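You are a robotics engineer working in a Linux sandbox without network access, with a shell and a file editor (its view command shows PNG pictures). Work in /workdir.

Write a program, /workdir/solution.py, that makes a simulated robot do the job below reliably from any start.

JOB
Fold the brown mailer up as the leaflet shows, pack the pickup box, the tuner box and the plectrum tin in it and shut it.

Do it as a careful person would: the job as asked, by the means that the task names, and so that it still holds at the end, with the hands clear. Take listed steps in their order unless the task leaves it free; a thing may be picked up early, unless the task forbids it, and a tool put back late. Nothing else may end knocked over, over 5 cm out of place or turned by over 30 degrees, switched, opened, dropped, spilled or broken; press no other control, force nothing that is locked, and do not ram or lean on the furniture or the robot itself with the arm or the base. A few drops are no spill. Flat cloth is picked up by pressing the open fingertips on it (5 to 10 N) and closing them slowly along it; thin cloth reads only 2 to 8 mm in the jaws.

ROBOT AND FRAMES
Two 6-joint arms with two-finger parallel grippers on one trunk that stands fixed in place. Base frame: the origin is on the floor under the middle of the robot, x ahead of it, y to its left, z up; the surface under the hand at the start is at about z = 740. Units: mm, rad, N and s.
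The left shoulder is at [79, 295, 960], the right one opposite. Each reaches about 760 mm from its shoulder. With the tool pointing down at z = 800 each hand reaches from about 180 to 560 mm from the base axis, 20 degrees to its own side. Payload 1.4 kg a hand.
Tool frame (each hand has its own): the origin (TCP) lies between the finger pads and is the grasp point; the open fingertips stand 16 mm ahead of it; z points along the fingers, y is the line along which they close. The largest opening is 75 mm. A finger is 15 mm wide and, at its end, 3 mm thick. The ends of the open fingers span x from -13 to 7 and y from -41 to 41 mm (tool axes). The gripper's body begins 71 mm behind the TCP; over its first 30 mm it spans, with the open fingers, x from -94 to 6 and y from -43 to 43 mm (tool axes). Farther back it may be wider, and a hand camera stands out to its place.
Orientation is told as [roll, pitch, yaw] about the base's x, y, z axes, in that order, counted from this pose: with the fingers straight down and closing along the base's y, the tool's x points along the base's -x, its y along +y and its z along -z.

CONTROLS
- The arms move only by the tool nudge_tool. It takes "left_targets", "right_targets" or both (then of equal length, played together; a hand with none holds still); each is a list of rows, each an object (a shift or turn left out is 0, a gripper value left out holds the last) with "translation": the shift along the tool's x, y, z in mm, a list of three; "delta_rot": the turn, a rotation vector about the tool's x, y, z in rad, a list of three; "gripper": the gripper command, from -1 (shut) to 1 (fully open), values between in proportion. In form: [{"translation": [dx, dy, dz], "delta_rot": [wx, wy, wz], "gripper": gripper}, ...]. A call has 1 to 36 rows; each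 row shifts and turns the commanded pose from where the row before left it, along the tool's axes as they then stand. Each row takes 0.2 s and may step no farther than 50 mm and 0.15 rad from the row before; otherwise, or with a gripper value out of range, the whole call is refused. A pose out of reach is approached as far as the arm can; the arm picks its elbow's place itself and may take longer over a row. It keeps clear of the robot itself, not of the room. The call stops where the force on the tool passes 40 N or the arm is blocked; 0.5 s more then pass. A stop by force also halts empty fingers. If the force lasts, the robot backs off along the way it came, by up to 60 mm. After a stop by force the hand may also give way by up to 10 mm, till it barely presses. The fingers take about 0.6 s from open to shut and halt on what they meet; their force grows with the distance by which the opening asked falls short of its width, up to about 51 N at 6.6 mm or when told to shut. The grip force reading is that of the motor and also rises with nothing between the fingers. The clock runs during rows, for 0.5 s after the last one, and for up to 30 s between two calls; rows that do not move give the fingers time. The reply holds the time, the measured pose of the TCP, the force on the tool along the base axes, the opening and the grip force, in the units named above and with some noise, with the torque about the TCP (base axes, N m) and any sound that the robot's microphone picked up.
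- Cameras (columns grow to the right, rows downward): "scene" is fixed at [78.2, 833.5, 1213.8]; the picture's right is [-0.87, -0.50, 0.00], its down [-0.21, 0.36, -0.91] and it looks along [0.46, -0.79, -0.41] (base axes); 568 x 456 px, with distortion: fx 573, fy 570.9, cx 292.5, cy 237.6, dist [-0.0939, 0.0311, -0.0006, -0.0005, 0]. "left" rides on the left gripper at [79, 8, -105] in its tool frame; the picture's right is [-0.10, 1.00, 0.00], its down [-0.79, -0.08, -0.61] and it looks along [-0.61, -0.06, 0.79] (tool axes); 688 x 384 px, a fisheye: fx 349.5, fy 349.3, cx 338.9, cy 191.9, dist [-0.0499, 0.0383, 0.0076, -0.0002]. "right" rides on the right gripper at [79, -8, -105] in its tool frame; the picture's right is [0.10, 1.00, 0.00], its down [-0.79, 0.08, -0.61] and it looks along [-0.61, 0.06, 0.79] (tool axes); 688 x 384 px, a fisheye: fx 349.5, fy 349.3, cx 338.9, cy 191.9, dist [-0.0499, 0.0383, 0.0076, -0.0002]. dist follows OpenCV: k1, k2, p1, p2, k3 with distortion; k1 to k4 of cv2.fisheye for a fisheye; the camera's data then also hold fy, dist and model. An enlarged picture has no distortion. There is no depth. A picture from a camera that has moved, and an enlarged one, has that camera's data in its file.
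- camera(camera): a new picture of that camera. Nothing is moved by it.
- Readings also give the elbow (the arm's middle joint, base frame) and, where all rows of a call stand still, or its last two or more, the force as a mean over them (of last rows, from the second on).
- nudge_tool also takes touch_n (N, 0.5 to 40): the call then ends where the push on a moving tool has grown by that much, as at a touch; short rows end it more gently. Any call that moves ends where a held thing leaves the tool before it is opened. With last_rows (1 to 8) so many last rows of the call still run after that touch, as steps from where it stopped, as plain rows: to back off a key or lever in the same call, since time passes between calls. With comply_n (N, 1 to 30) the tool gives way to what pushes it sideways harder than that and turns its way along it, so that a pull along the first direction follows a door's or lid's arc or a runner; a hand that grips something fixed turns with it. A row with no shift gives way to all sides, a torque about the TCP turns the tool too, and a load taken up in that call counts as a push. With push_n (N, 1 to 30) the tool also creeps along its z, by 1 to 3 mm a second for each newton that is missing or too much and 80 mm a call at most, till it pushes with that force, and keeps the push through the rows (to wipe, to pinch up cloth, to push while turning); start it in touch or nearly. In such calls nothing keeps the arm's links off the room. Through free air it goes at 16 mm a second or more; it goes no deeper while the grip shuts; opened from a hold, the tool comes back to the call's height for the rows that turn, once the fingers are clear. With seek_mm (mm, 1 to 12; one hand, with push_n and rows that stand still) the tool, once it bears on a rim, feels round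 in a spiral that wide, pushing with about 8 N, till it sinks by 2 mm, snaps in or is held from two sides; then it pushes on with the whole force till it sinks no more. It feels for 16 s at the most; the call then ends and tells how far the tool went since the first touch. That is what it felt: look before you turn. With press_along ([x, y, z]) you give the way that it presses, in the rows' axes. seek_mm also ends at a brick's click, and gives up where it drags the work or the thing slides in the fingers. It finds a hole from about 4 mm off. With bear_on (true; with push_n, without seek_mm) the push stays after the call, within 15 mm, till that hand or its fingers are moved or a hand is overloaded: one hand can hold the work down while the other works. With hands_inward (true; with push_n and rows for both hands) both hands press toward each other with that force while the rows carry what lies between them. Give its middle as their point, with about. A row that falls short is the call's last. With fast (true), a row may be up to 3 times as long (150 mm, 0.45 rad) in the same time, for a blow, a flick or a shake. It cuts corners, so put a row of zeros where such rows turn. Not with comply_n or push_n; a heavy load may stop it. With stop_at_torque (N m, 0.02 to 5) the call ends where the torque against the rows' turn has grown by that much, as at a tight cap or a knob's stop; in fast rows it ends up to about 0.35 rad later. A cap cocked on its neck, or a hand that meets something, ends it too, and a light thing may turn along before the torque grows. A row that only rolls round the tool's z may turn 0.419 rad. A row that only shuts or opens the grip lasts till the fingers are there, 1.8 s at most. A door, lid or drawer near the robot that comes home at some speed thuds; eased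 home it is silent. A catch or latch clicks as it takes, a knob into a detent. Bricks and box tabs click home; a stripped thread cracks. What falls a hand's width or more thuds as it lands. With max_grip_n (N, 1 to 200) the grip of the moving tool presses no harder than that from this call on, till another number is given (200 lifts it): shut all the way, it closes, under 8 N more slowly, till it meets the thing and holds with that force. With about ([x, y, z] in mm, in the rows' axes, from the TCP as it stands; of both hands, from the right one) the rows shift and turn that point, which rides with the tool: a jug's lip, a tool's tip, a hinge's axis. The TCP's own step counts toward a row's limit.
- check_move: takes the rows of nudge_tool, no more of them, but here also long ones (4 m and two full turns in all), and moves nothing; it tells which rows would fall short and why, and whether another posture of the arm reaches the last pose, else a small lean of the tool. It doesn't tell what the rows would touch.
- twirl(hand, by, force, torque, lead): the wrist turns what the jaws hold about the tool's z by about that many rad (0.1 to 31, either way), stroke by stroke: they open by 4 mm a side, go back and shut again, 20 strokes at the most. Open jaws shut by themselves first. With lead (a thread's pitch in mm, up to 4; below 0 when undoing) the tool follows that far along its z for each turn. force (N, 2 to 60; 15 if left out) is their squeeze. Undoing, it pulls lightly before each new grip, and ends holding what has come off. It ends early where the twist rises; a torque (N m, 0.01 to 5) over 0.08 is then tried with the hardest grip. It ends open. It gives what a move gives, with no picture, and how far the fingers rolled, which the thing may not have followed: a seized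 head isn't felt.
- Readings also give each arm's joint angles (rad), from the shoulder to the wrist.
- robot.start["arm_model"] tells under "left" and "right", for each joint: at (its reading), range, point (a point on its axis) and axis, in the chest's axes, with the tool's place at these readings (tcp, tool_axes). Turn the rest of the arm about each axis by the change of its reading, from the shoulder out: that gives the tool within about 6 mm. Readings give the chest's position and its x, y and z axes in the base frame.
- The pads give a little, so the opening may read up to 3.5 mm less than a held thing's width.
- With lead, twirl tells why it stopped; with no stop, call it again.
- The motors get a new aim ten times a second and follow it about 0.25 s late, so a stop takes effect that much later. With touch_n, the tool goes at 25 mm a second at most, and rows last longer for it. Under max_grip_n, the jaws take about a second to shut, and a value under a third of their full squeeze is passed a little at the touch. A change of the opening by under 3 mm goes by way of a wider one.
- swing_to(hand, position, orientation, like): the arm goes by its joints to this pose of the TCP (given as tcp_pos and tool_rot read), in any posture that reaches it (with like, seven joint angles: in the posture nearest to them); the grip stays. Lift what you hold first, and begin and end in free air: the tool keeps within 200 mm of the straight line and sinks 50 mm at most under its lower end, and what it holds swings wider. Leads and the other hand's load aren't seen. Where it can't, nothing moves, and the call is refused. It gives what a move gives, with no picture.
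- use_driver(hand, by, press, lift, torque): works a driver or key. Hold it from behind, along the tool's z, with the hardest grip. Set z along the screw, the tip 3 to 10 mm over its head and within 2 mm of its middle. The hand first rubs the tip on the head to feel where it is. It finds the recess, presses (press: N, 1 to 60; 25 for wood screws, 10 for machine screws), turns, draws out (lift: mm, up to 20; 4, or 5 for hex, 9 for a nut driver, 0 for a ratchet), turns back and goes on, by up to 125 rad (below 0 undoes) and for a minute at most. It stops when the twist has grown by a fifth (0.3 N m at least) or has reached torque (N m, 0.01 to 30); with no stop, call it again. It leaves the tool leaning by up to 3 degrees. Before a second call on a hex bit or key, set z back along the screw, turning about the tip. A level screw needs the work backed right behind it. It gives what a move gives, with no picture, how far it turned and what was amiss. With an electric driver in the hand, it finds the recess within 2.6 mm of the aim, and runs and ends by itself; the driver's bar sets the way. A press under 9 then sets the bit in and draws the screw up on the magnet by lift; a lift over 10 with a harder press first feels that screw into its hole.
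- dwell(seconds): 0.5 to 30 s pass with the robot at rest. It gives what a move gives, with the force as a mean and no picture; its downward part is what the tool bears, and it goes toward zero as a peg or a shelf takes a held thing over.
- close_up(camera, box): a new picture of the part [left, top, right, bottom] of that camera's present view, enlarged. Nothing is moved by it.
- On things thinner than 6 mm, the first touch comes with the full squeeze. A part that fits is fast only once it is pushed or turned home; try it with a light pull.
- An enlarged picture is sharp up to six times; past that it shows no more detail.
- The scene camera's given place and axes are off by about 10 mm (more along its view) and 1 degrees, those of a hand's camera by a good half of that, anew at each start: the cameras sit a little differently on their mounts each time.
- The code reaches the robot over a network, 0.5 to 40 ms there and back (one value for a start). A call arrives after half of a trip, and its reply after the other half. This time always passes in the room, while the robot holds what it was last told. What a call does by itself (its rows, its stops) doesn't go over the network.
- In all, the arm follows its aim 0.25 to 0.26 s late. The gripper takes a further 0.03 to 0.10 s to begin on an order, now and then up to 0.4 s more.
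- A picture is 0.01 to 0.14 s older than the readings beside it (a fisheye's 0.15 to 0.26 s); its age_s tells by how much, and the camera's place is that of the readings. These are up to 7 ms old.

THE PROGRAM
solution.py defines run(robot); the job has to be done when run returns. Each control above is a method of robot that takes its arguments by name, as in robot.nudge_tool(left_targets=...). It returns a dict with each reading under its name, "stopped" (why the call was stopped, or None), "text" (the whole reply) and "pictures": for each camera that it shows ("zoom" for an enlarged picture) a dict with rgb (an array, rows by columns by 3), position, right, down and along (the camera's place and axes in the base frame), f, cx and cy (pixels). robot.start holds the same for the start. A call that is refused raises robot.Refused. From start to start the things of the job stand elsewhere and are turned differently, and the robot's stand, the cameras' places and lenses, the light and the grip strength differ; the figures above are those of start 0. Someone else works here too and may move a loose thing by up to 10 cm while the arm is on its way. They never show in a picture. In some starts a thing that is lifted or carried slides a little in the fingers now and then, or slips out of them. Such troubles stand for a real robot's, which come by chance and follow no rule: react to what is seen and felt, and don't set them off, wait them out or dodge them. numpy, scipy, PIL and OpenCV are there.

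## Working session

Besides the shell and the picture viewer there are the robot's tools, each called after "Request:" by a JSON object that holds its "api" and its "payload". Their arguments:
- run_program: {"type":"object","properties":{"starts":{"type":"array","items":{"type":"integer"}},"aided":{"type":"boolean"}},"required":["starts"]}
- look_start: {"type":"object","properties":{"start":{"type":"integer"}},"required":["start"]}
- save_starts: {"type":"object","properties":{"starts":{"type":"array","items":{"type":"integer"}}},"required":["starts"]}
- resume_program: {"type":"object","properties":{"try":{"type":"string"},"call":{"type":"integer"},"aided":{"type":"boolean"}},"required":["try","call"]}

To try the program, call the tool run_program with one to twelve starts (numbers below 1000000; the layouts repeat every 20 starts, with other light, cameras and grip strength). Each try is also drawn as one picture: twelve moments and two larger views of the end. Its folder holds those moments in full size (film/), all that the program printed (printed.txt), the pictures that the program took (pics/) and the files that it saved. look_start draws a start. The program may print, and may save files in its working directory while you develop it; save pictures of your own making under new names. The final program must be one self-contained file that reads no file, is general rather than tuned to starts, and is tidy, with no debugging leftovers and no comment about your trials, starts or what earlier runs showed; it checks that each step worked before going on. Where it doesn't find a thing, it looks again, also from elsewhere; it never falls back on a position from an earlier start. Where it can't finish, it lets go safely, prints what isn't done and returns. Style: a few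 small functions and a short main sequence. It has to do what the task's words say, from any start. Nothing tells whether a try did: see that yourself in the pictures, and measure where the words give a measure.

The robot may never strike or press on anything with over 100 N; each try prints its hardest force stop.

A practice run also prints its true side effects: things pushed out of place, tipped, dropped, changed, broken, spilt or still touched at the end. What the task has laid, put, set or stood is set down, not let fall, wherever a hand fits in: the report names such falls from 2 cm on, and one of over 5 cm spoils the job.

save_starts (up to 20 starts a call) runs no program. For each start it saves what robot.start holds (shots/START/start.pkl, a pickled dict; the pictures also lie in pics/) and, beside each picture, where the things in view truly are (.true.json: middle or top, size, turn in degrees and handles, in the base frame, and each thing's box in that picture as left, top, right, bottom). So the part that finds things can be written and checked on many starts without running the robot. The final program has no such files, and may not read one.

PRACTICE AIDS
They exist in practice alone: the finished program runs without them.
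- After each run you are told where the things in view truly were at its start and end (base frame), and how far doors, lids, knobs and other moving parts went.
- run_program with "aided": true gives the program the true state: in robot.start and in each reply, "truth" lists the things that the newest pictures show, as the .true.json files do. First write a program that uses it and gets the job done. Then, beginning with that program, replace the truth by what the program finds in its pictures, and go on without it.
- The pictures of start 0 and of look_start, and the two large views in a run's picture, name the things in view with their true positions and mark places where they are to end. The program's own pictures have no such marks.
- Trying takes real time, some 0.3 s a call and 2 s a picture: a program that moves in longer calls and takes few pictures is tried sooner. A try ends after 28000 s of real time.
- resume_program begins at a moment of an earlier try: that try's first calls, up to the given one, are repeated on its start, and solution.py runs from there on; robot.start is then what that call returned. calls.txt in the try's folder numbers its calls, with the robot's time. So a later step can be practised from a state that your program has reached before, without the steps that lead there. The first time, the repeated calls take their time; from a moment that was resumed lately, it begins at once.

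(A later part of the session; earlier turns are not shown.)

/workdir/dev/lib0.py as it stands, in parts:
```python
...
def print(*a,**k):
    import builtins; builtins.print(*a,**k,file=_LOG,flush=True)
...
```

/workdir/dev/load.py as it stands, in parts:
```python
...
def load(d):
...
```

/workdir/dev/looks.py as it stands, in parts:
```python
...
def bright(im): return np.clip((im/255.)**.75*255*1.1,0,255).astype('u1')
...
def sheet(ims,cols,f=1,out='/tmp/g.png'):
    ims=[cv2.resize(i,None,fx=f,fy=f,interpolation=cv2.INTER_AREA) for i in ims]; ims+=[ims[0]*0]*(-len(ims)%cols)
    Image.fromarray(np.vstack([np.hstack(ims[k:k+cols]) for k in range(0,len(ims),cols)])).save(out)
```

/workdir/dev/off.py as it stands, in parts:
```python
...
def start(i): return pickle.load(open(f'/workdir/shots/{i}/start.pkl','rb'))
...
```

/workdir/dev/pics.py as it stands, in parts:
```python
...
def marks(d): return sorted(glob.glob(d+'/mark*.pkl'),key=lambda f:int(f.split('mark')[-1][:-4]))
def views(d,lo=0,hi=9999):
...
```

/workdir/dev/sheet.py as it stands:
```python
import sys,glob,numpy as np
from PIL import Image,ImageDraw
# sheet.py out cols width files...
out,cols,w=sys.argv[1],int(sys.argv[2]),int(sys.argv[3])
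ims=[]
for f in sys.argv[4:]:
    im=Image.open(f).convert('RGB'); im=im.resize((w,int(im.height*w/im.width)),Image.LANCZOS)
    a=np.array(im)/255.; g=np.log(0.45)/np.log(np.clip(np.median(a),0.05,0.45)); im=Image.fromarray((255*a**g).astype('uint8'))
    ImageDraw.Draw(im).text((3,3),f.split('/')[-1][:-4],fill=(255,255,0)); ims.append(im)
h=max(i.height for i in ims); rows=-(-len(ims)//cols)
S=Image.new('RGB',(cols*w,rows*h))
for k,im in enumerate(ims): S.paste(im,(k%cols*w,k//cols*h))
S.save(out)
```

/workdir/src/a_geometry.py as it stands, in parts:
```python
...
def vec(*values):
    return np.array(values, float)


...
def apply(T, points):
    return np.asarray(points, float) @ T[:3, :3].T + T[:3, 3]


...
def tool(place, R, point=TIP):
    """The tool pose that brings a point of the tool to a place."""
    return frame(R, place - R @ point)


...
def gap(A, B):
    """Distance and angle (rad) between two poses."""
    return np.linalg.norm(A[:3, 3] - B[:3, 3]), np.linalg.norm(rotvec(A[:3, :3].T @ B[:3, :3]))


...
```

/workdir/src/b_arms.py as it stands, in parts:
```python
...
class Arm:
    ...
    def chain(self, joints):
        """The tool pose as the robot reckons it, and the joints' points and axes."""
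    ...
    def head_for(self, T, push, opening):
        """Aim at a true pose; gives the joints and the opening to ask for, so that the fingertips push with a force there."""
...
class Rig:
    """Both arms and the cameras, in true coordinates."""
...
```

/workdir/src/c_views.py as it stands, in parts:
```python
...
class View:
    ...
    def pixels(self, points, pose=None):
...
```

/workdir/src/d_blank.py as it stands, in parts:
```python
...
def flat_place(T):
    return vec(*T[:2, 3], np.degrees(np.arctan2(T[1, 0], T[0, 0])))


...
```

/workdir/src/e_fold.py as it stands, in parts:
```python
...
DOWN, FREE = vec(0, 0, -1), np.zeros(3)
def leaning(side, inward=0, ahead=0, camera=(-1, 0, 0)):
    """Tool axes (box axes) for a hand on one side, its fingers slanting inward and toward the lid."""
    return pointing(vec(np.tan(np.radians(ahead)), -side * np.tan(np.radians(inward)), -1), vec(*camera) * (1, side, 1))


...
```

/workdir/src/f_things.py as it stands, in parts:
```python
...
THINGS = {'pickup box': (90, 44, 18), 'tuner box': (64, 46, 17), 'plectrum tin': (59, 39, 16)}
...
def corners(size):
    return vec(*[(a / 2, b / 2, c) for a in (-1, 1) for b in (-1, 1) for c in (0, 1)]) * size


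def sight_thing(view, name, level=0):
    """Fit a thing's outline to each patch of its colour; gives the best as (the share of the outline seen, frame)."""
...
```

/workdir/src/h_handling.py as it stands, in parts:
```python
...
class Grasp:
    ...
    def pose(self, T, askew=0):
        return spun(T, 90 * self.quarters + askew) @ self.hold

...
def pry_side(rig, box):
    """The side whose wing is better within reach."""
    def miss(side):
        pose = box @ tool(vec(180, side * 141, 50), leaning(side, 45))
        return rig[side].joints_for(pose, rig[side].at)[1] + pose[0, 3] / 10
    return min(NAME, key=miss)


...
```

View /tmp/g.png

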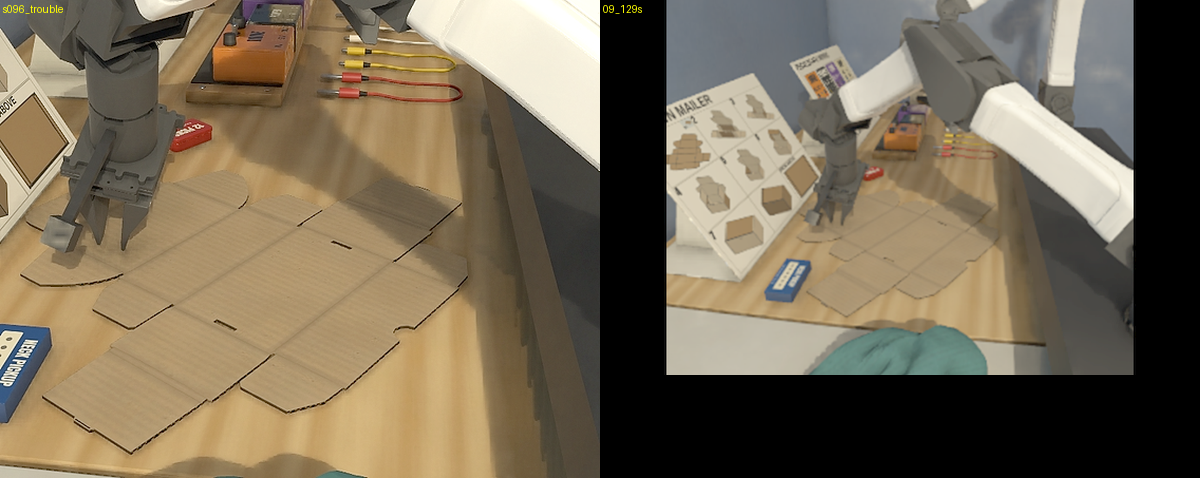

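```bash
cd /workdir; cat dev/py; cat dev/load.py; cat dev/dry.py; cat dev/fake.py; cat > /tmp/t9.py <<'E'
import sys; sys.path.insert(0,'/workdir/dev')
from pics import *
for n in (1,3,5,7,9,11,12,13,14,17):
    d=f'/workdir/runs/081_start{n}'; st=pickle.load(open(f'/workdir/shots/{n}/start.pkl','rb')); M=pickle.load(open(marks(d)[1],'rb'))
    class R: start=st
    rig=Rig(R); box=M['bench']['box']
    for s,a in rig.arms.items(): a.errors=M['arms'][s][0]
    side=pry_side(rig,box); a=rig[-side]; Rr=leaning(-side,25,10,(0,1,0)); T=tool(apply(box,(150,-side*50,0)),Rr); a.aim=a.at
    q=a.head_for(T,22*DOWN,20)[:6]
    print(n,side,T[:3,3].round(),((a.chain(q)[0]-a.chain(a.aim)[0])[:3,3]).round(),(q-a.aim).round(3),a.aim.round(2))
E
dev/py /tmp/t9.py
```

```text
#!/bin/bash
PYTHONPATH=/workdir/dev:$PYTHONPATH exec python3 "$@"
import sys; sys.path.insert(0,'/workdir/dev')
from clear import *
from PIL import Image
def load(d):
    D=pickle.load(open(d+'/views.pkl','rb')); st=pickle.load(open(f"/workdir/shots/{int(d.split('start')[1])%20}/start.pkl",'rb'))
    arms={s:Arm(s,st) for s in NAME}; V=[]
    for s in NAME: arms[s].errors=D['errors'][s]
    for p in D['V']:
        v=View(p['picture']); v.pose=p['pose']; v.arm=a=arms[p['side']]; v.opening=75; v.hand=v.pose@inverse(a.true_camera(a.joints,View(st['pictures'][a.name]).given))@a.pose; V.append(v)
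    for v in V[-2:]:
        g=apply(D['box'],grid(np.arange(-45,110,5),np.arange(-70,70,5),3)); v.arm.card=[np.nanmedian(v.sample(m,g)) for m in(v.warmth,v.redness)]
    return D,arms,V
RUNS=sorted(glob.glob('/workdir/runs/073_start*'),key=lambda d:int(d.split('start')[1]))
def things_of(V): return {n:max((sight_thing(v,n) for v in V),key=lambda b:b[0])[1] for n in THINGS}
def px(X): return np.int32(np.c_[(700-X[:,1])/3,(800-X[:,0])/3])
def draw(im,T,size,col,w=1): cv2.polylines(im,[px(apply(T,corners(size)[[0,2,6,4]]))],True,col,w)
def drawblank(im,B,col): cv2.polylines(im,[px(apply(B,[(u,v,0) for u,v in mirrored(OUTLINE)]))],True,col,1)
def drawroom(R):
    g=grid(np.arange(800,100,-3),np.arange(700,-700,-3),740); r=R.at(g)
    return np.ascontiguousarray(np.dstack([np.where(r>0,np.clip(170+r*2,0,255),90)]*3).astype('u1'))
"""dry.py [starts]: whole job with perfect arms and scripted outcomes; prints reach misses"""
import sys,pickle,os,numpy as np,glob
d='/tmp/fk'+''.join(sys.argv[1:2]); os.makedirs(d,exist_ok=True); os.chdir(d)
def one(n):
    G={}; exec(compile(open('/workdir/solution.py').read(),'solution.py','exec'),G); S=G['S']; S['fake']=1
    st=pickle.load(open(f"/workdir/shots/{n}/start.pkl",'rb')); D=pickle.load(open('/workdir/dev/benches.pkl','rb'))[n]
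    class Fake:
        Refused=ValueError
        def __init__(s): s.arms={sd:G['Arm'](sd,st) for sd in(1,-1)}; s.t=0; s.start={**st,**s.reply()}
        def reply(s):
            r={'stopped':None,'text':'','time_s':float(s.t)}
            for a in s.arms.values():
                T=a.chain(a.joints)[0]; n=a.name; q=np.zeros(7); q[a.JOINTS]=a.joints
                r.update({n+'_tcp_pos':T[:3,3],n+'_tool_rot':G['Rotation'].from_matrix(T[:3,:3]*[-1,1,-1]).as_euler('xyz'),n+'_joint angles':q,n+'_grip_width':a.width,n+'_ft_force':[0,0,0],n+'_grasp_force':0})
            return r
        def dwell(s,seconds): s.t+=seconds; return s.reply()
        def nudge_tool(s,**k):
            for a in s.arms.values():
                for row in k.get(a.name+'_targets',[]):
                    t,w=np.array(row['translation']),np.array(row.get('delta_rot',[0,0,0]))
                    assert np.linalg.norm(t)<=50 and np.linalg.norm(w)<=.15,row
                    a.joints=a.solve(a.chain(a.joints)[0]@G['offset'](np.r_[t,w]),a.joints)[0]
                    if "gripper" in row: a.width=max(2,(row["gripper"]+1)*37.5)
            s.t+=.5+.2*max(len(v) for q,v in k.items() if 'targets' in q); return s.reply()
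    rig=S['rig']=G['Rig'](G['Spy'](Fake()))
    for h in(1,-1): rig[h].errors=D['errors'][h]; rig[h].card=(0,0)
    C=pickle.load(open('/workdir/dev/benches.pkl','rb'))[n]; B=G['Bench']; b=B.__new__(B); b.things=C['things']; b.box=S['box']=D['box']; b.angles=dict.fromkeys(G['PANELS'],0)
    b.room=G['Room'].__new__(G['Room']); b.room.room=C['room']; b.lane=b.room.lane(); b.station=G['on_table'](G['WORK_X'],b.lane,0)
    A=dict(b.angles); N=G['NAME']; LV={}
    def wrap(f,g):
        o=G[f]
        def w(*a,**k): r=o(*a,**k); A.update(g(*a)); return r
        G[f]=w
    wrap('start_walls',lambda *a:{'back':38,'front':13,'left wing':24,'right wing':24}); wrap('fold_back',lambda *a:{'back':83}); wrap('fold_front',lambda *a:{'front':83})
    wrap('fold_ear',lambda r,s,bx,w,*a:{f"{N[s]} {'front' if w is G['FRONT'] else 'back'} ear":82,'front':66,'back':66}); wrap('flatten_wing',lambda r,s,*a:{N[s]+' wing':9,'back':85})
    wrap('fold_side',lambda r,s,*a:{N[s]+' outer':90,N[s]+' inner':90,N[s]+' top':88}); wrap('fold_wing',lambda r,s,*a:{N[s]+' wing':100}); wrap('crease_flap',lambda *a:{'flap':42,'lid':20}); wrap('shut_lid',lambda *a:{'lid':93,'flap':88})
    G['sight_mailer']=lambda rig,v,box,ang:(S.__setitem__('box',box),(box,dict(A)))[1]; G['Rig'].look=lambda s,side:None; G['truthing']=lambda n:''; G['mark']=lambda *a:0
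    G['sight_thing']=lambda v,name,level=0:(1.,b.box if level else b.things[name]); G['Grasp'].is_kept=lambda *a:True
    try:
        for s in G['steps'](rig,b): G['attempt'](rig,b,*s)
    finally:
        L=open('log.txt').read().split('\n'); out=[]; job=''
        for i,l in enumerate(L):
            if l.startswith('=='): job=l[3:20]
            if l.startswith('['): tag=l.split()[0].split(']')[1]
            if 'FAR' in l:
                import re; m=float(re.search(r'\] ([\d.]+) \[',l)[1])
                if m>4: out.append(f"{job.rsplit(' ',2)[0]}/{tag if L[i-1][0]=='[' else '?'}:{l.split()[2][0]}{m:.0f}")
            if 'TROUBLE' in l: out.append(l[:50])
        print(n,'lane',b.lane,'t',round(rig.reply['time_s']),'calls',rig.robot.n,'; '.join(out),flush=True)
for n in map(int,sys.argv[1:] or '0 1 2 3 5 7 9 11 12 13 14 17'.split()): one(n)
"""fake.py run call : dry run of solution.py with perfect arms from a resumed state"""
import sys,pickle,os,numpy as np
run,call=sys.argv[1],int(sys.argv[2]); os.makedirs('/tmp/fk',exist_ok=True); os.chdir('/tmp/fk')
G={}; exec(compile(open('/workdir/solution.py').read(),'solution.py','exec'),G)
H=pickle.load(open(f'/workdir/runs/{run}/hist.pkl','rb')); h=H[call]
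st=pickle.load(open(f"/workdir/shots/{int(run.split('start')[1])%20}/start.pkl",'rb'))
class Fake:
    Refused=ValueError
    def __init__(s):
        s.arms={sd:G['Arm'](sd,st) for sd in(1,-1)}; s.t=h['t']
        for sd,a in s.arms.items(): v=h['arms'][sd]; a.joints=v[3][:6] if len(v)>3 else v[1]; a.width=v[2]
        s.start={**st,**s.reply()}
    def reply(s):
        r={'stopped':None,'text':'','time_s':s.t}
        for a in s.arms.values():
            T=a.chain(a.joints)[0]; n=a.name; q=np.zeros(7); q[a.JOINTS]=a.joints
            r.update({n+'_tcp_pos':T[:3,3],n+'_tool_rot':G['Rotation'].from_matrix(T[:3,:3]*[-1,1,-1]).as_euler('xyz'),n+'_joint angles':q,n+'_grip_width':a.width,n+'_ft_force':[0,0,0],n+'_grasp_force':0})
        return r
    def dwell(s,seconds): return s.reply()
    def nudge_tool(s,**k):
        for a in s.arms.values():
            for row in k.get(a.name+'_targets',[]):
                t,w=np.array(row['translation']),np.array(row.get('delta_rot',[0,0,0]))
                assert np.linalg.norm(t)<=50 and np.linalg.norm(w)<=.15,row
                a.joints=a.solve(a.chain(a.joints)[0]@G['offset'](np.r_[t,w]),a.joints)[0]
                if "gripper" in row: a.width=max(2,(row["gripper"]+1)*37.5)
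        s.t+=1; return s.reply()
G['S']['fake']=1
try: G['run'](Fake())
finally:
    L=open('log.txt').read().split('\n')
    for i,l in enumerate(L):
        if 'FAR' in l: print(L[i-1][:50],l)
    print('dry run done',L[-2][:30])
1 -1 [451.  31. 754.] [-73.  51. -64.] [0.  0.1 0.1 0.1 0.  0. ] [ 0.6  0.8  1.6  0.4  1.3 -1. ]
3 -1 [460.  16. 754.] [-85.  63. -78.] [0.  0.1 0.1 0.2 0.  0. ] [ 0.6  0.9  1.5  0.3  1.3 -1. ]
5 1 [499. -16. 754.] [-91. -66. -91.] [0.  0.1 0.1 0.2 0.  0. ] [ 0.6  0.9  1.4  0.4  1.2 -1. ]
7 1 [ 509. -100.  754.] [-103.  -50.  -84.] [0.  0.1 0.1 0.2 0.  0. ] [ 0.4  0.8  1.6  0.3  1.2 -1.1]
9 -1 [420.  12. 754.] [-83.  70. -71.] [0.  0.1 0.1 0.2 0.  0. ] [ 0.7  0.7  1.8  0.2  1.4 -0.9]
11 1 [447.   7. 754.] [-88. -74. -83.] [0.  0.1 0.1 0.2 0.  0. ] [ 0.7  0.8  1.6  0.2  1.3 -0.9]
12 -1 [461.   9. 754.] [-86.  62. -78.] [0.  0.1 0.1 0.2 0.  0. ] [ 0.6  0.9  1.5  0.3  1.4 -1. ]
13 -1 [490. -39. 754.] [ -92.   76. -102.] [0.  0.2 0.1 0.2 0.  0. ] [ 0.7  1.1  1.1  0.5  1.3 -1. ]
14 1 [ 557. -100.  754.] [-98. -41. -90.] [0.  0.1 0.1 0.2 0.  0. ] [ 0.4  1.   1.2  0.6  1.3 -1.2]
17 -1 [429.  67. 754.] [-85.  56. -62.] [0.  0.1 0.1 0.2 0.  0. ] [ 0.6  0.7  1.9  0.2  1.3 -0.9]
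```

```bash
cd /workdir; cat > /tmp/t9.py <<'E'
import sys; sys.path.insert(0,'/workdir/dev')
from pics import *
np.set_printoptions(precision=3,suppress=True,linewidth=200)
for n in (1,3,5,7,9,11,12,13,14,17):
    d=f'/workdir/runs/081_start{n}'; st=pickle.load(open(f'/workdir/shots/{n}/start.pkl','rb')); M=pickle.load(open(marks(d)[1],'rb'))
    class R: start=st
    rig=Rig(R); box=M['bench']['box']
    for s,a in rig.arms.items(): a.errors=M['arms'][s][0]
    side=pry_side(rig,box); a=rig[-side]
    def give(lean,ahead,p,F,T=None):
        Rr=leaning(-side,lean,ahead,(0,1,0)); T=tool(p,Rr); a.aim=a.at
        q=a.head_for(T,F*DOWN,20)[:6]; g=gap(a.chain(q)[0],a.chain(a.aim)[0]); return f'{g[0]:.0f} {g[1]:.2f} {(q-a.aim)[:5]}'
    print(n,side,give(25,10,apply(box,(150,-side*50,0)),22),'|',give(12,10,apply(box,(150,-side*50,0)),22)[:9],'| front',give(40,0,vec(411,M['bench']['lane']-side*8,740),22)[:9],'| wall',give(42,0,vec(330,M['bench']['lane']-side*40,784),22)[:9],'| rim',give(60,0,vec(382,M['bench']['lane']-side*81,809),22)[:9],'| back',give(20,44,vec(351,M['bench']['lane'],740),18)[:9])
E
dev/py /tmp/t9.py; grep -h -B1 'blocked' runs/0[67]*/log.txt | grep -v TROUBLE| cut -c1-140 | head -20
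```

```text
1 -1 110 0.32 [0.    0.123 0.07  0.119 0.022] | 93 0.24 [ | front 115 0.35  | wall 102 0.35  | rim 106 0.39  | back 101 0.33 
3 -1 131 0.38 [0.    0.133 0.078 0.166 0.02 ] | 113 0.31  | front 116 0.37  | wall 102 0.36  | rim 100 0.38  | back 104 0.36 
5 1 145 0.42 [0.    0.143 0.084 0.182 0.047] | 127 0.34  | front 117 0.38  | wall 102 0.37  | rim 98 0.39 [ | back 109 0.37 
7 1 142 0.42 [0.    0.135 0.082 0.196 0.038] | 128 0.37  | front 141 0.44  | wall 127 0.44  | rim 120 0.46  | back 112 0.38 
9 -1 130 0.39 [0.    0.125 0.076 0.189 0.011] | 109 0.31  | front 105 0.34  | wall 89 0.33 [ | rim 85 0.33 [ | back 101 0.37 
11 1 142 0.42 [0.    0.135 0.082 0.202 0.028] | 121 0.34  | front 146 0.45  | wall 132 0.45  | rim 128 0.48  | back 117 0.37 
12 -1 132 0.38 [0.    0.134 0.078 0.166 0.007] | 113 0.31  | front 130 0.40  | wall 116 0.40  | rim 116 0.43  | back 106 0.35 
13 -1 157 0.44 [0.    0.152 0.088 0.194 0.031] | 136 0.36  | front 151 0.46  | wall 136 0.45  | rim 134 0.49  | back 122 0.38 
14 1 139 0.39 [0.    0.144 0.082 0.158 0.029] | 128 0.34  | front 120 0.38  | wall 107 0.37  | rim 102 0.39  | back 102 0.35 
17 -1 119 0.37 [0.    0.117 0.072 0.174 0.022] | 102 0.30  | front 118 0.37  | wall 104 0.37  | rim 99 0.38 [ | back 103 0.36 
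[284]in l:-8,81,77 e0,0,0 F1,2,4 w11 r:-13,-0,91 e0,0,0 F-1,-0,2 w54 bm@396,50,741,1,0 tf=108 lwt=93 l=65 lbe=90 bw=85
   STOP stopped in row 9 (left hand): the arm was blocked (hand on something outside); the commanded pose is now the measured one ['stops so
FAILED stopped in row 9 (left hand): the arm was blocked (hand on something outside); t
--
[243]x r:-7,-97,54 e0,0,0 F-0,0,0 w6 bm@377,-30,742,0,0 rfe=77 riw=73 rwt=34
   STOP stopped in row 2 (left hand): the arm was blocked (arm near the other arm); the commanded pose is now the measured one ['stops so fa
```

```bash
cd /workdir; grep -h 'out of reach, appr' runs/0[3-8]*/log.txt | cut -c1-420 | sort -u | head -24; grep -c 'out of reach, appr' runs/081*/log.txt runs/074*/log.txt
```

```text
   STOP None ["left hand out of reach, approached as far as the arm can: row 1 (row 1: the arm would meet the robot's body; short by 7.0 mm and 0.0 rad)"]
   STOP None ["left hand out of reach, approached as far as the arm can: row 2 (row 2: the arm would meet the robot's body; short by 4.0 mm and 0.0 rad)"]
   STOP None ["left hand out of reach, approached as far as the arm can: row 4 (row 4: the arm would meet the robot's body; short by 3.0 mm and 0.0 rad)"]
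   STOP None ["left hand out of reach, approached as far as the arm can: row 5 (row 5: the arm would meet the robot's body; short by 14.0 mm and 0.052 rad)"]
   STOP None ["left hand out of reach, approached as far as the arm can: row 5 (row 5: the arm would meet the robot's body; short by 20.0 mm and 0.07 rad)"]
   STOP None ["left hand out of reach, approached as far as the arm can: row 5 (row 5: the arm would meet the robot's body; short by 23.0 mm and 0.07 rad)"]
   STOP None ["left hand out of reach, approached as far as the arm can: row 5 (row 5: the arm would meet the robot's body; short by 25.0 mm and 0.087 rad)"]
   STOP None ["left hand out of reach, approached as far as the arm can: row 5 (row 5: the arm would meet the robot's body; short by 9.0 mm and 0.035 rad)"]
   STOP None ["left hand out of reach, approached as far as the arm can: row 6 (row 6: the arm would meet the robot's body; short by 12.0 mm and 0.035 rad)"]
   STOP None ["left hand out of reach, approached as far as the arm can: row 6 (row 6: the arm would meet the robot's body; short by 16.0 mm and 0.0 rad)"]
   STOP None ["left hand out of reach, approached as far as the arm can: row 6 (row 6: the arm would meet the robot's body; short by 5.0 mm and 0.017 rad)"]
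   STOP None ["left hand out of reach, approached as far as the arm can: row 6 (row 6: the arm would meet the robot's body; short by 6.0 mm and 0.017 rad)"]
   STOP None ["left hand out of reach, approached as far as the arm can: row 7 (row 7: the arm would meet the robot's body; short by 14.0 mm and 0.052 rad)"]
   STOP None ["right hand out of reach, approached as far as the arm can: row 4 (row 4: the arm would meet the robot's body; short by 10.0 mm and 0.035 rad)"]
   STOP None ["right hand out of reach, approached as far as the arm can: row 4 (row 4: the arm would meet the robot's body; short by 13.0 mm and 0.052 rad)"]
   STOP None ["right hand out of reach, approached as far as the arm can: row 4 (row 4: the arm would meet the robot's body; short by 21.0 mm and 0.07 rad)"]
   STOP None ["right hand out of reach, approached as far as the arm can: row 5 (row 5: the arm would meet the robot's body; short by 20.0 mm and 0.07 rad)"]
   STOP None ["right hand out of reach, approached as far as the arm can: row 5 (row 5: the arm would meet the robot's body; short by 6.0 mm and 0.017 rad)"]
   STOP None ["right hand out of reach, approached as far as the arm can: row 6 (row 6: the arm would meet the robot's body; short by 15.0 mm and 0.052 rad)"]
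   STOP None ["right hand out of reach, approached as far as the arm can: row 6 (row 6: the arm would meet the robot's body; short by 18.0 mm and 0.052 rad)"]
   STOP None ['left hand out of reach, approached as far as the arm can: row 1 (row 1: the arm would meet the other arm; short by 7.0 mm and 0.0 rad)', 'stops so far: 1']
   STOP None ['left hand out of reach, approached as far as the arm can: row 3 (row 3: the arm would meet the other arm; short by 14.0 mm and 0.0 rad)']
   STOP None ['right hand out of reach, approached as far as the arm can: row 1 (row 1: the arm would meet the other arm; short by 9.0 mm and 0.017 rad)']
   STOP None ['right hand out of reach, approached as far as the arm can: row 17 (row 17: the arm would meet the other arm; short by 18.0 mm and 0.0 rad)']
runs/081_start1/log.txt:0
runs/081_start11/log.txt:1
runs/081_start12/log.txt:0
runs/081_start13/log.txt:0
runs/081_start14/log.txt:0
runs/081_start17/log.txt:1
runs/081_start3/log.txt:0
runs/081_start5/log.txt:0
runs/081_start7/log.txt:1
runs/081_start9/log.txt:1
runs/074_start0/log.txt:1
runs/074_start10/log.txt:1
runs/074_start15/log.txt:2
runs/074_start16/log.txt:1
runs/074_start18/log.txt:2
runs/074_start19/log.txt:1
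runs/074_start2/log.txt:0
runs/074_start4/log.txt:2
runs/074_start6/log.txt:1
runs/074_start8/log.txt:0
```

```bash
cd /workdir; python3 dev/sheet.py /tmp/g.png 2 640 runs/081_start7/pics/{379,383,388,391}_right.png; cat src/d_blank.py
```

```text
# ---------------------------------------------------------------- the flat blank

OUTLINE = [(-119, 12), (-119, 85), (-117, 87), (-115.5, 109), (-101, 132), (-58.5, 132), (-54.5, 128), (-52.5, 133),
           (-52.5, 156), (-48.3, 157), (-45.5, 229), (45.5, 229), (48.3, 157), (52.5, 156), (52.5, 133), (54.5, 128),
           (58.5, 132), (101, 132), (115.5, 109), (117, 87), (123, 80), (127.5, 97), (140.5, 115), (163, 135.5),
           (191, 135.5), (211, 77.5), (218.9, 77.5), (221, 72.3), (263, 72.3), (275, 66), (280.5, 55), (280.5, 0)]
CREASES = [((-51.5, 0), (-51.5, 80)), ((51.5, 0), (51.5, 80)), ((119.3, 0), (119.3, 72)), ((218.9, 0), (218.9, 68)),
           ((-48, 88), (-16, 88)), ((48, 88), (16, 88)), ((60, 85), (112, 85)), ((-60, 85), (-112, 85)),
           ((128, 77.1), (205, 77.1))]
STEP_FILTER = vec(-1, -1, -1, -1, -1, -.5, 0, .5, 1, 1, 1, 1, 1) / 5.5
LINE_FILTER = vec(1, 1, .6, 0, -.6, -1.2, -1.6, -1.2, -.6, 0, .6, 1, 1) / 5.2


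def spread(segments, spacing, height):
    """Points spread along level segments, and the normals to their left."""
    points, normals = [], []
    for a, b in np.array(list(segments), float):
        count = int(np.linalg.norm(b - a) // spacing)
        for k in range(count):
            points.append([*a + (b - a) * (k + .5) / count, height])
            normals.append(np.cross((0, 0, 1), [*unit(b - a), 0]))
    return np.array(points), np.array(normals)


def along(segments):
    """Points along segments of the blank's left half and of its mirror image, and their normals."""
    return [np.vstack([half, half * [1, -1, 1]]) for half in spread(segments, 6, 3)]


EDGE_POINTS, EDGE_NORMALS = along(zip(OUTLINE, OUTLINE[1:]))
CREASE_POINTS, CREASE_NORMALS = along(CREASES)


def search_blank(view):
    """Likely places (x, y, yaw) of the flat blank, best first: its outline is less warm than the wood."""
    xs, ys = np.arange(-150, 900, 4), np.arange(-520, 540, 4)
    top = view.sample(view.browns()[0], grid(xs, ys, TABLE + 3))
    slopes = [cv2.GaussianBlur(np.nan_to_num(np.clip(g, -.03, .03)), (0, 0), 1.3) for g in np.gradient(top)]
    found = []
    for yaw in range(-51, 52, 3):
        R = turn((0, 0, 1), yaw)
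        cells = np.round(EDGE_POINTS @ R.T / 4).astype(int)
        score = sum(n[0] * slopes[0][82 + i:166 + i, 76 + j:188 + j] + n[1] * slopes[1][82 + i:166 + i, 76 + j:188 + j]
                    for (i, j, _), n in zip(cells, EDGE_NORMALS @ R.T))
        i, j = np.unravel_index(score.argmax(), score.shape)
        found.append((score[i, j], xs[82 + i], ys[76 + j], yaw))
    return [place[1:] for place in sorted(found, reverse=True)[:3]]


def fit_blank(view, box, reaches=(16, 12, 8, 5, 3, 3)):
    """The camera's pose in the box's axes, from the blank's edges and creases, and how many points agree."""
    warmth, light = view.browns()
    points, normals = np.vstack([EDGE_POINTS, CREASE_POINTS]), np.vstack([EDGE_NORMALS, CREASE_NORMALS])
    tangents, is_edge = np.cross((0, 0, 1), normals), np.arange(len(points)) < len(EDGE_POINTS)
    guess, x = inverse(box) @ view.pose, np.zeros(6)
    for reach in reaches:
        pose, across = guess @ offset(x), np.arange(-reach - 3, reach + 3.1, .5)
        strips = (points[:, None, None] + normals[:, None, None] * across[:, None, None]
                  + tangents[:, None, None] * vec(-2, 0, 2)[:, None])
        windows = [np.lib.stride_tricks.sliding_window_view(view.sample(image, strips, pose).mean(2), 13, 1)
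                   for image in (warmth, light)]
        shifts, good = peaks(np.where(is_edge[:, None], windows[0] @ STEP_FILTER, windows[1] @ LINE_FILTER), .015)
        if good.sum() < 30:
            return pose, 0
        seen = (points + normals * (shifts / 2 - reach)[:, None])[good]
        px = view.pixels(seen, pose)
        way = (view.pixels(seen + tangents[good], pose) - px)[:, ::-1] * [-1, 1]
        way /= np.linalg.norm(way, axis=1)[:, None]
        fit = least_squares(lambda x: np.r_[((view.pixels(points[good], guess @ offset(x)) - px) * way).sum(1),
                                            x / vec(40, 40, 40, .15, .15, .15)],
                            x, loss='cauchy', f_scale=reach / 5, x_scale=vec(1, 1, 1, .003, .003, .003))
        x = fit.x
    return guess @ offset(x), int((abs(fit.fun[:-6]) < 1).sum())


def peaks(responses, least):
    """Where each row peaks, between its samples, and whether that peak can be trusted."""
    rows, filled = np.arange(len(responses)), np.nan_to_num(responses)
    best = filled.argmax(1)
    k = np.clip(best, 1, filled.shape[1] - 2)
    before, top, after = filled[rows, k - 1], filled[rows, k], filled[rows, k + 1]
    good = (np.isfinite(responses).mean(1) > .7) & (top > least) & (k == best)
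    return k + (before - after) / np.minimum(before + after - 2 * top, -1e-6) / 2, good


def flat_place(T):
    return vec(*T[:2, 3], np.degrees(np.arctan2(T[1, 0], T[0, 0])))


def sight_blank(view, guess=None):
    """The camera's pose in the box's axes, or None if the flat blank is not made out."""
    pose, agreeing = fit_blank(view, guess) if guess is not None else (None, 0)
    if agreeing < 170:
        pose, agreeing = max((fit_blank(view, on_table(*place)) for place in search_blank(view)), key=lambda f: f[1])
    note('sight', agreeing)
    return pose if agreeing >= 170 else None


def adjust(rig, sights, box):
    """Fit both arms' errors and the blank's place to all sights; gives the blank's frame and each sight's miss."""
    def misses(x):
        errors, box = {LEFT: x[:18], RIGHT: x[18:36]}, on_table(*x[36:])
        moves = [inverse(box @ seen) @ view.arm.true_camera(view.joints, view.given, errors[view.arm.side])
                 for view, seen in sights]
        return np.array([np.r_[apply(T, (0, 0, 200)) - (0, 0, 200), 150 * rotvec(T[:3, :3])] for T in moves]) * 2

    spread = np.tile(Arm.SPREAD, 2)
    x = np.r_[rig[LEFT].errors, rig[RIGHT].errors, flat_place(box)]
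    x = least_squares(lambda x: np.r_[misses(x).ravel(), x[:36] / spread], x, loss='soft_l1', f_scale=2,
                      x_scale=np.r_[spread, 10, 10, 2], ftol=1e-4).x
    rig[LEFT].errors, rig[RIGHT].errors = x[:18], x[18:36]
    return on_table(*x[36:]), np.linalg.norm(misses(x), axis=1) / 2


def parked(side):
    return frame(pointing((0, 0, -1), (-1, 0, 0)), (300, 300 * side, 985)), 75


def survey_poses(side, box):
    """Varied poses from which a hand's camera sees the middle of the blank."""
    target = apply(box, (40, 0, 0))
    for ahead, inward, roll, distance in ((0, 5, 0, 200), (-12, 10, -35, 150), (-5, 40, 0, 170), (25, 30, 30, 170),
                                          (20, 35, 90, 170), (0, 5, 70, 130), (30, -5, 10, 130)):
        R = turn((1, 0, 0), -side * inward) @ turn((0, 1, 0), -ahead) @ turn((0, 0, 1), -side * roll) @ parked(side)[0][:3, :3]
        T = tool(target, R, vec(15, 0, 0) + distance * vec(-.25, 0, .97))
        T[:3, 3] = np.maximum(T[:3, 3], (285, -np.inf, TABLE + 85))
        yield T


def calibrate(rig):
    """Look at the flat blank from many sides, learn the arms' errors from it and give its frame."""
    rig.move({side: [parked(side)] for side in NAME})
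    sights, box = [], None
    for side in NAME:
        overview = frame(pointing((0, -.1 * side, -1), (-1, 0, 0)), (340, 70 * side, 965))
        rig.go(side, overview, rest=1)
        view = rig.look(side)
        seen = sight_blank(view)
        if seen is not None:
            sights.append((view, seen))
            box = adjust(rig, sights, view.pose @ inverse(seen))[0]
        for T in survey_poses(side, box):
            if rig[side].reaches(T) and rig.go(side, T, rest=1):
                view = rig.look(side)
                seen = sight_blank(view, box)
                if seen is not None:
                    sights.append((view, seen))
        box, misses = adjust(rig, sights, box)
        middle = apply(box, grid(np.arange(-45, 110, 5), np.arange(-70, 70, 5), 3))
        rig[side].card = np.nanmedian([[view.sample(image, middle) for image in (view.warmth, view.redness)]
                                       for view, _ in sights if view.arm.side == side], (0, 2, 3))
        note('cal', flat_place(box), misses, np.degrees(rig[side].errors[:6]), rig[side].errors[6:9], rig[side].errors[12:15])
        rig.go(side, parked(side))
    return box
```

View /tmp/g.png

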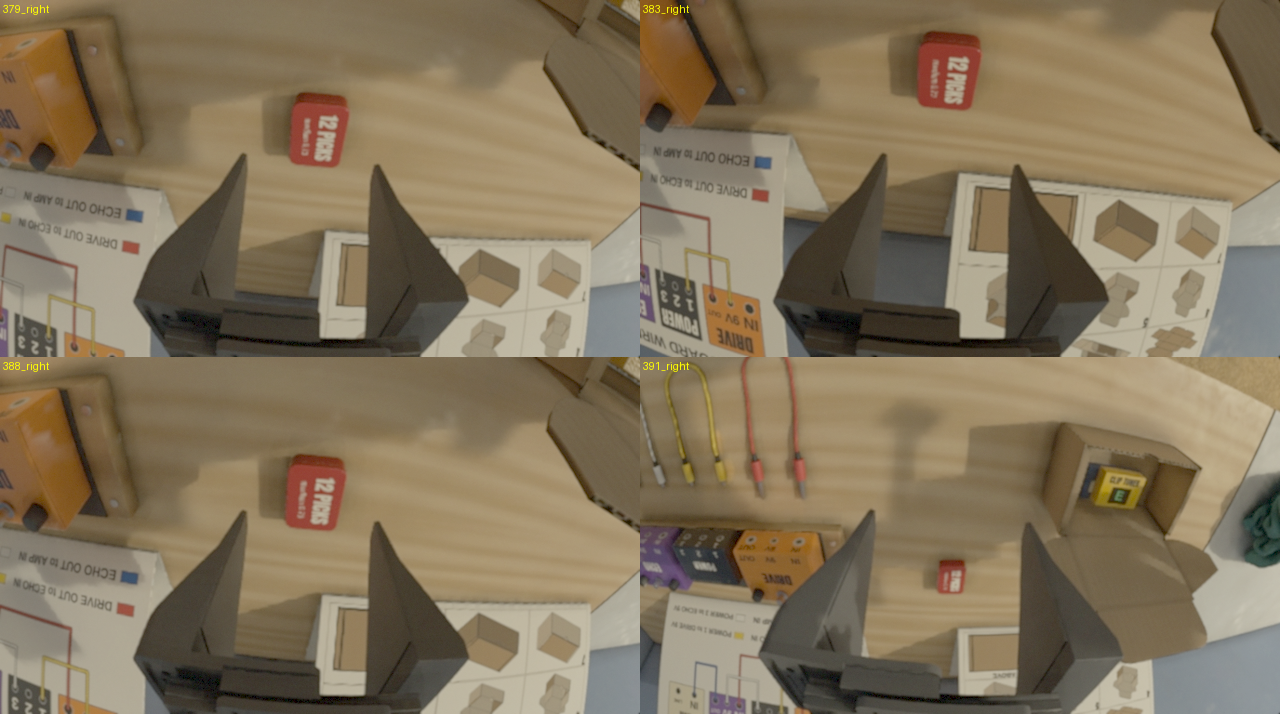

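```bash
cd /workdir; cat > /tmp/t10.py <<'E'
from looks import *
d='/workdir/runs/081_start7'; ims=[]
for v in views(d,376,392):
    s,T=sight_thing(v,'plectrum tin'); print(v.name,v.picture.get('age_s'),round(s,2),flat_place(T) if s else '',v.pose[:3,3])
    if v.name[-1]!='r' : continue
    im=bright(v.picture['rgb']).copy()
    if s:
        c=apply(T,corners(THINGS['plectrum tin']))
        for idx in([0,2,6,4],[1,3,7,5]): cv2.polylines(im,[np.int32(v.pixels(c[idx])*8)],True,(0,255,0),1,cv2.LINE_AA,3)
    ims.append(im[:240,200:500])
sheet(ims,3,1.3)
E
dev/py /tmp/t10.py; sed -n '310,330p' runs/081_start7/calls.txt
```

```text
_start7/379_r 0.21 0.59 [ 599.2 -172.9    1.8] [ 434.1 -190.4  937.9]
_start7/383_r 0.191 0.84 [ 582.8 -177.     2.2] [ 433.3 -181.5  913.5]
_start7/388_r 0.199 0.53 [ 607.  -171.4    2. ] [ 438.5 -188.3  935. ]
_start7/390_l 0.166 0  [ 246.5  274.7 1068.1]
_start7/391_r 0.218 0.87 [ 578.1 -179.6    1.9] [ 241.7 -231.  1075.9]
310 781.3 s nudge_tool
311 781.3 s camera
312 785.1 s nudge_tool
313 785.2 s camera
314 785.2 s camera
315 787.2 s nudge_tool
316 787.2 s camera
317 787.2 s camera
318 793.6 s nudge_tool
319 795.6 s nudge_tool
320 797.5 s nudge_tool
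321 797.5 s camera
322 800.1 s nudge_tool
323 800.1 s camera
324 800.2 s camera
325 804.1 s nudge_tool
326 805.5 s nudge_tool
327 807.4 s nudge_tool
328 807.5 s camera
329 809.8 s nudge_tool
330 809.8 s camera
```

View /tmp/g.png

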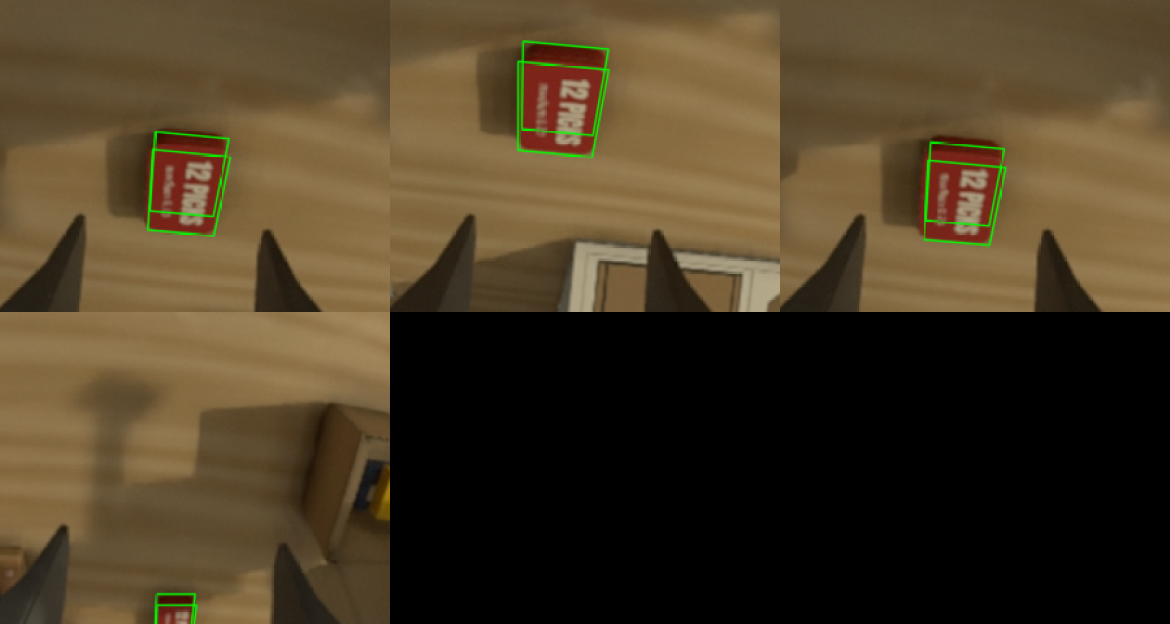

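```bash
cd /workdir; for f in runs/074*/log.txt runs/081*/log.txt; do d=$(dirname $f); grep -B1 'out of reach, appr' $f | grep -oE '^\[[0-9]+\][a-z]*|row [0-9]+ \(' | paste - - | while read a b c; do n=$(echo $a | grep -oE '[0-9]+'); echo "$d $a row $c $(grep -E "^ *($((n-1))|$n) " $d/calls.txt | tr '\n' ' ')"; done; done
```

```text
runs/074_start0 [221]hold row 5 ( 220 382.9 s nudge_tool 221 384.4 s nudge_tool 
runs/074_start10 [134]hold row 5 ( 133 247.9 s nudge_tool 134 249.4 s nudge_tool 
runs/074_start15 [118]hold row 4 ( 117 225.4 s nudge_tool 118 226.8 s nudge_tool 
runs/074_start15 [130]hold row 4 ( 129 277.2 s nudge_tool 130 278.6 s nudge_tool 
runs/074_start16 [124]hold row 5 ( 123 218.9 s nudge_tool 124 220.4 s nudge_tool 
runs/074_start18 [109]hold row 5 ( 108 203.6 s nudge_tool 109 205.2 s nudge_tool 
runs/074_start18 [248] row 1 ( 247 661.6 s nudge_tool 248 662.3 s nudge_tool 
runs/074_start19 [167]hold row 5 ( 166 276.3 s nudge_tool 167 277.9 s nudge_tool 
runs/074_start4 [91]hold row 4 ( 90 175.8 s nudge_tool 91 177.2 s nudge_tool 
runs/074_start4 [103]hold row 7 ( 102 227.2 s nudge_tool 103 229.2 s nudge_tool 
runs/074_start6 [109]hold row 5 ( 108 196.0 s nudge_tool 109 197.6 s nudge_tool 
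runs/081_start11 [82]hold row 6 ( 81 131.7 s nudge_tool 82 133.4 s nudge_tool 
runs/081_start17 [109]hold row 6 ( 108 198.5 s nudge_tool 109 200.2 s nudge_tool 
runs/081_start7 [107]hold row 6 ( 106 199.4 s nudge_tool 107 201.2 s nudge_tool 
runs/081_start9 [124]hold row 6 ( 123 220.1 s nudge_tool 124 221.8 s nudge_tool 
```

```bash
cd /workdir; for s in 3 9; do echo "=== $s"; awk '/== the right side 1/,0' runs/081_start$s/log.txt | cut -c1-150 | head -18; done
```

```text
=== 3
== the right side 1 624.2
   mark 242
[244]grip l:-51,43,48 e1,3,4 F-1,1,1 w3 bm@381,23,741,-1,0 fw=90 bw=76
[245]hold l:-56,48,42 e-4,7,-1 F-1,0,23 w3 bm@381,23,742,-1,0
[247]look [374.7  24.   -1.2] f=90 b=76 lfe=94 lbe=85 rfe=91 rbe=86 ro=52 rt=37 ri=68 rw=11
[248]under r:-24,-183,28 e2,2,2 F-0,-0,-0 w0 
[249]s60 r:-26,-116,56 e1,5,4 F2,-0,-2 w0 row=66
[250]s90 r:-26,-92,63 e-0,-0,1 F-1,-6,-1 w0 bm@381,23,741,-1,0 rfe=92 row=90 rbe=90
[251]half r:40,-74,83 e14,-2,19 F-0,-2,6 w73 bm@382,24,741,0,0 riw=71 rbe=71 rwt=47 row=42
[252]rolled r:58,-73,72 e31,8,37 F-0,-3,8 w18 rbe=102 row=51
[253]low r:63,-73,68 e33,11,42 F-1,-3,10 w10 rbe=112 riw=79 row=48 rwt=41 bw=69 rfe=97
   low [47.7 41.3 79.3] tab 66.3 72.8 N 0.4 w 9.5 walls 90.2 68.6
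[254]body r:61,-73,64 e31,11,38 F-1,-1,17 w10 rfe=99
   body [47.7 40.7 80.1] tab 66.3 72.5 N 0.3 w 10.1 walls 90.2 67.9
[255]push r:64,-72,56 e34,12,30 F-5,-3,24 w10 rbe=115 bw=62 rfe=109
   body [48.3 40.6 80.2] tab 65.6 72.3 N 0.5 w 10.2 walls 90.0 62.5
[256]push r:81,-71,48 e50,14,20 F-0,-6,29 w10 bw=42 rfe=104
   body [48.8 41.2 79.2] tab 65.0 72.6 N 3.2 w 9.5 walls 90.0 42.1
=== 9
== the right side 1 618.0
   mark 235
[237]grip l:-53,40,44 e-2,0,-0 F-1,-1,0 w2 bm@392,77,742,0,0 fw=90 bw=76
[238]hold l:-58,43,40 e-7,3,-4 F-1,1,22 w2 bm@392,77,741,0,0
[239] r:-85,-169,170 e1,1,1 F2,1,-0 w75 bm@392,77,742,0,0
[240]look [388.6  76.7   0.3] f=90 b=76 lfe=92 lbe=87 rfe=90 rbe=80 ro=51 rt=37 ri=69 rw=8
[241]under r:-27,-184,31 e-1,1,5 F1,0,1 w0 
[242]s60 r:-25,-117,57 e1,4,5 F3,-1,-1 w0 row=65
[243]s90 r:-27,-89,67 e-1,2,6 F-1,-3,0 w0 row=90 rbe=90
[244]half r:25,-82,75 e-1,-10,12 F-1,-2,8 w73 bm@393,78,741,1,0 riw=64 rbe=70 rwt=53 row=41
[245]rolled r:55,-83,73 e28,-1,38 F2,-1,8 w19 rbe=75 riw=71 rwt=48 bw=74
[246]low r:56,-80,73 e27,4,47 F-3,-2,12 w13 
   low [41.7 46.3 72.4] tab 74.0 76.9 N 18.0 w 13.3 walls 90.3 74.1
[247]body r:56,-81,70 e26,4,44 F-4,-3,20 w13 rbe=77 riw=73
   body [42.  46.1 72.7] tab 73.6 76.7 N 17.8 w 13.2 walls 90.2 73.8
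[248]push r:56,-82,65 e26,3,38 F-10,-5,27 w13 rbe=82 row=43
   body [43.1 46.1 72.9] tab 72.1 76.2 N 17.0 w 12.9 walls 90.2 73.1
[249]push r:96,-63,69 e0,0,0 F-3,-2,4 w10 bm@395,77,742,1,0 rbe=96 bw=53 riw=77 row=51 rwt=40
```

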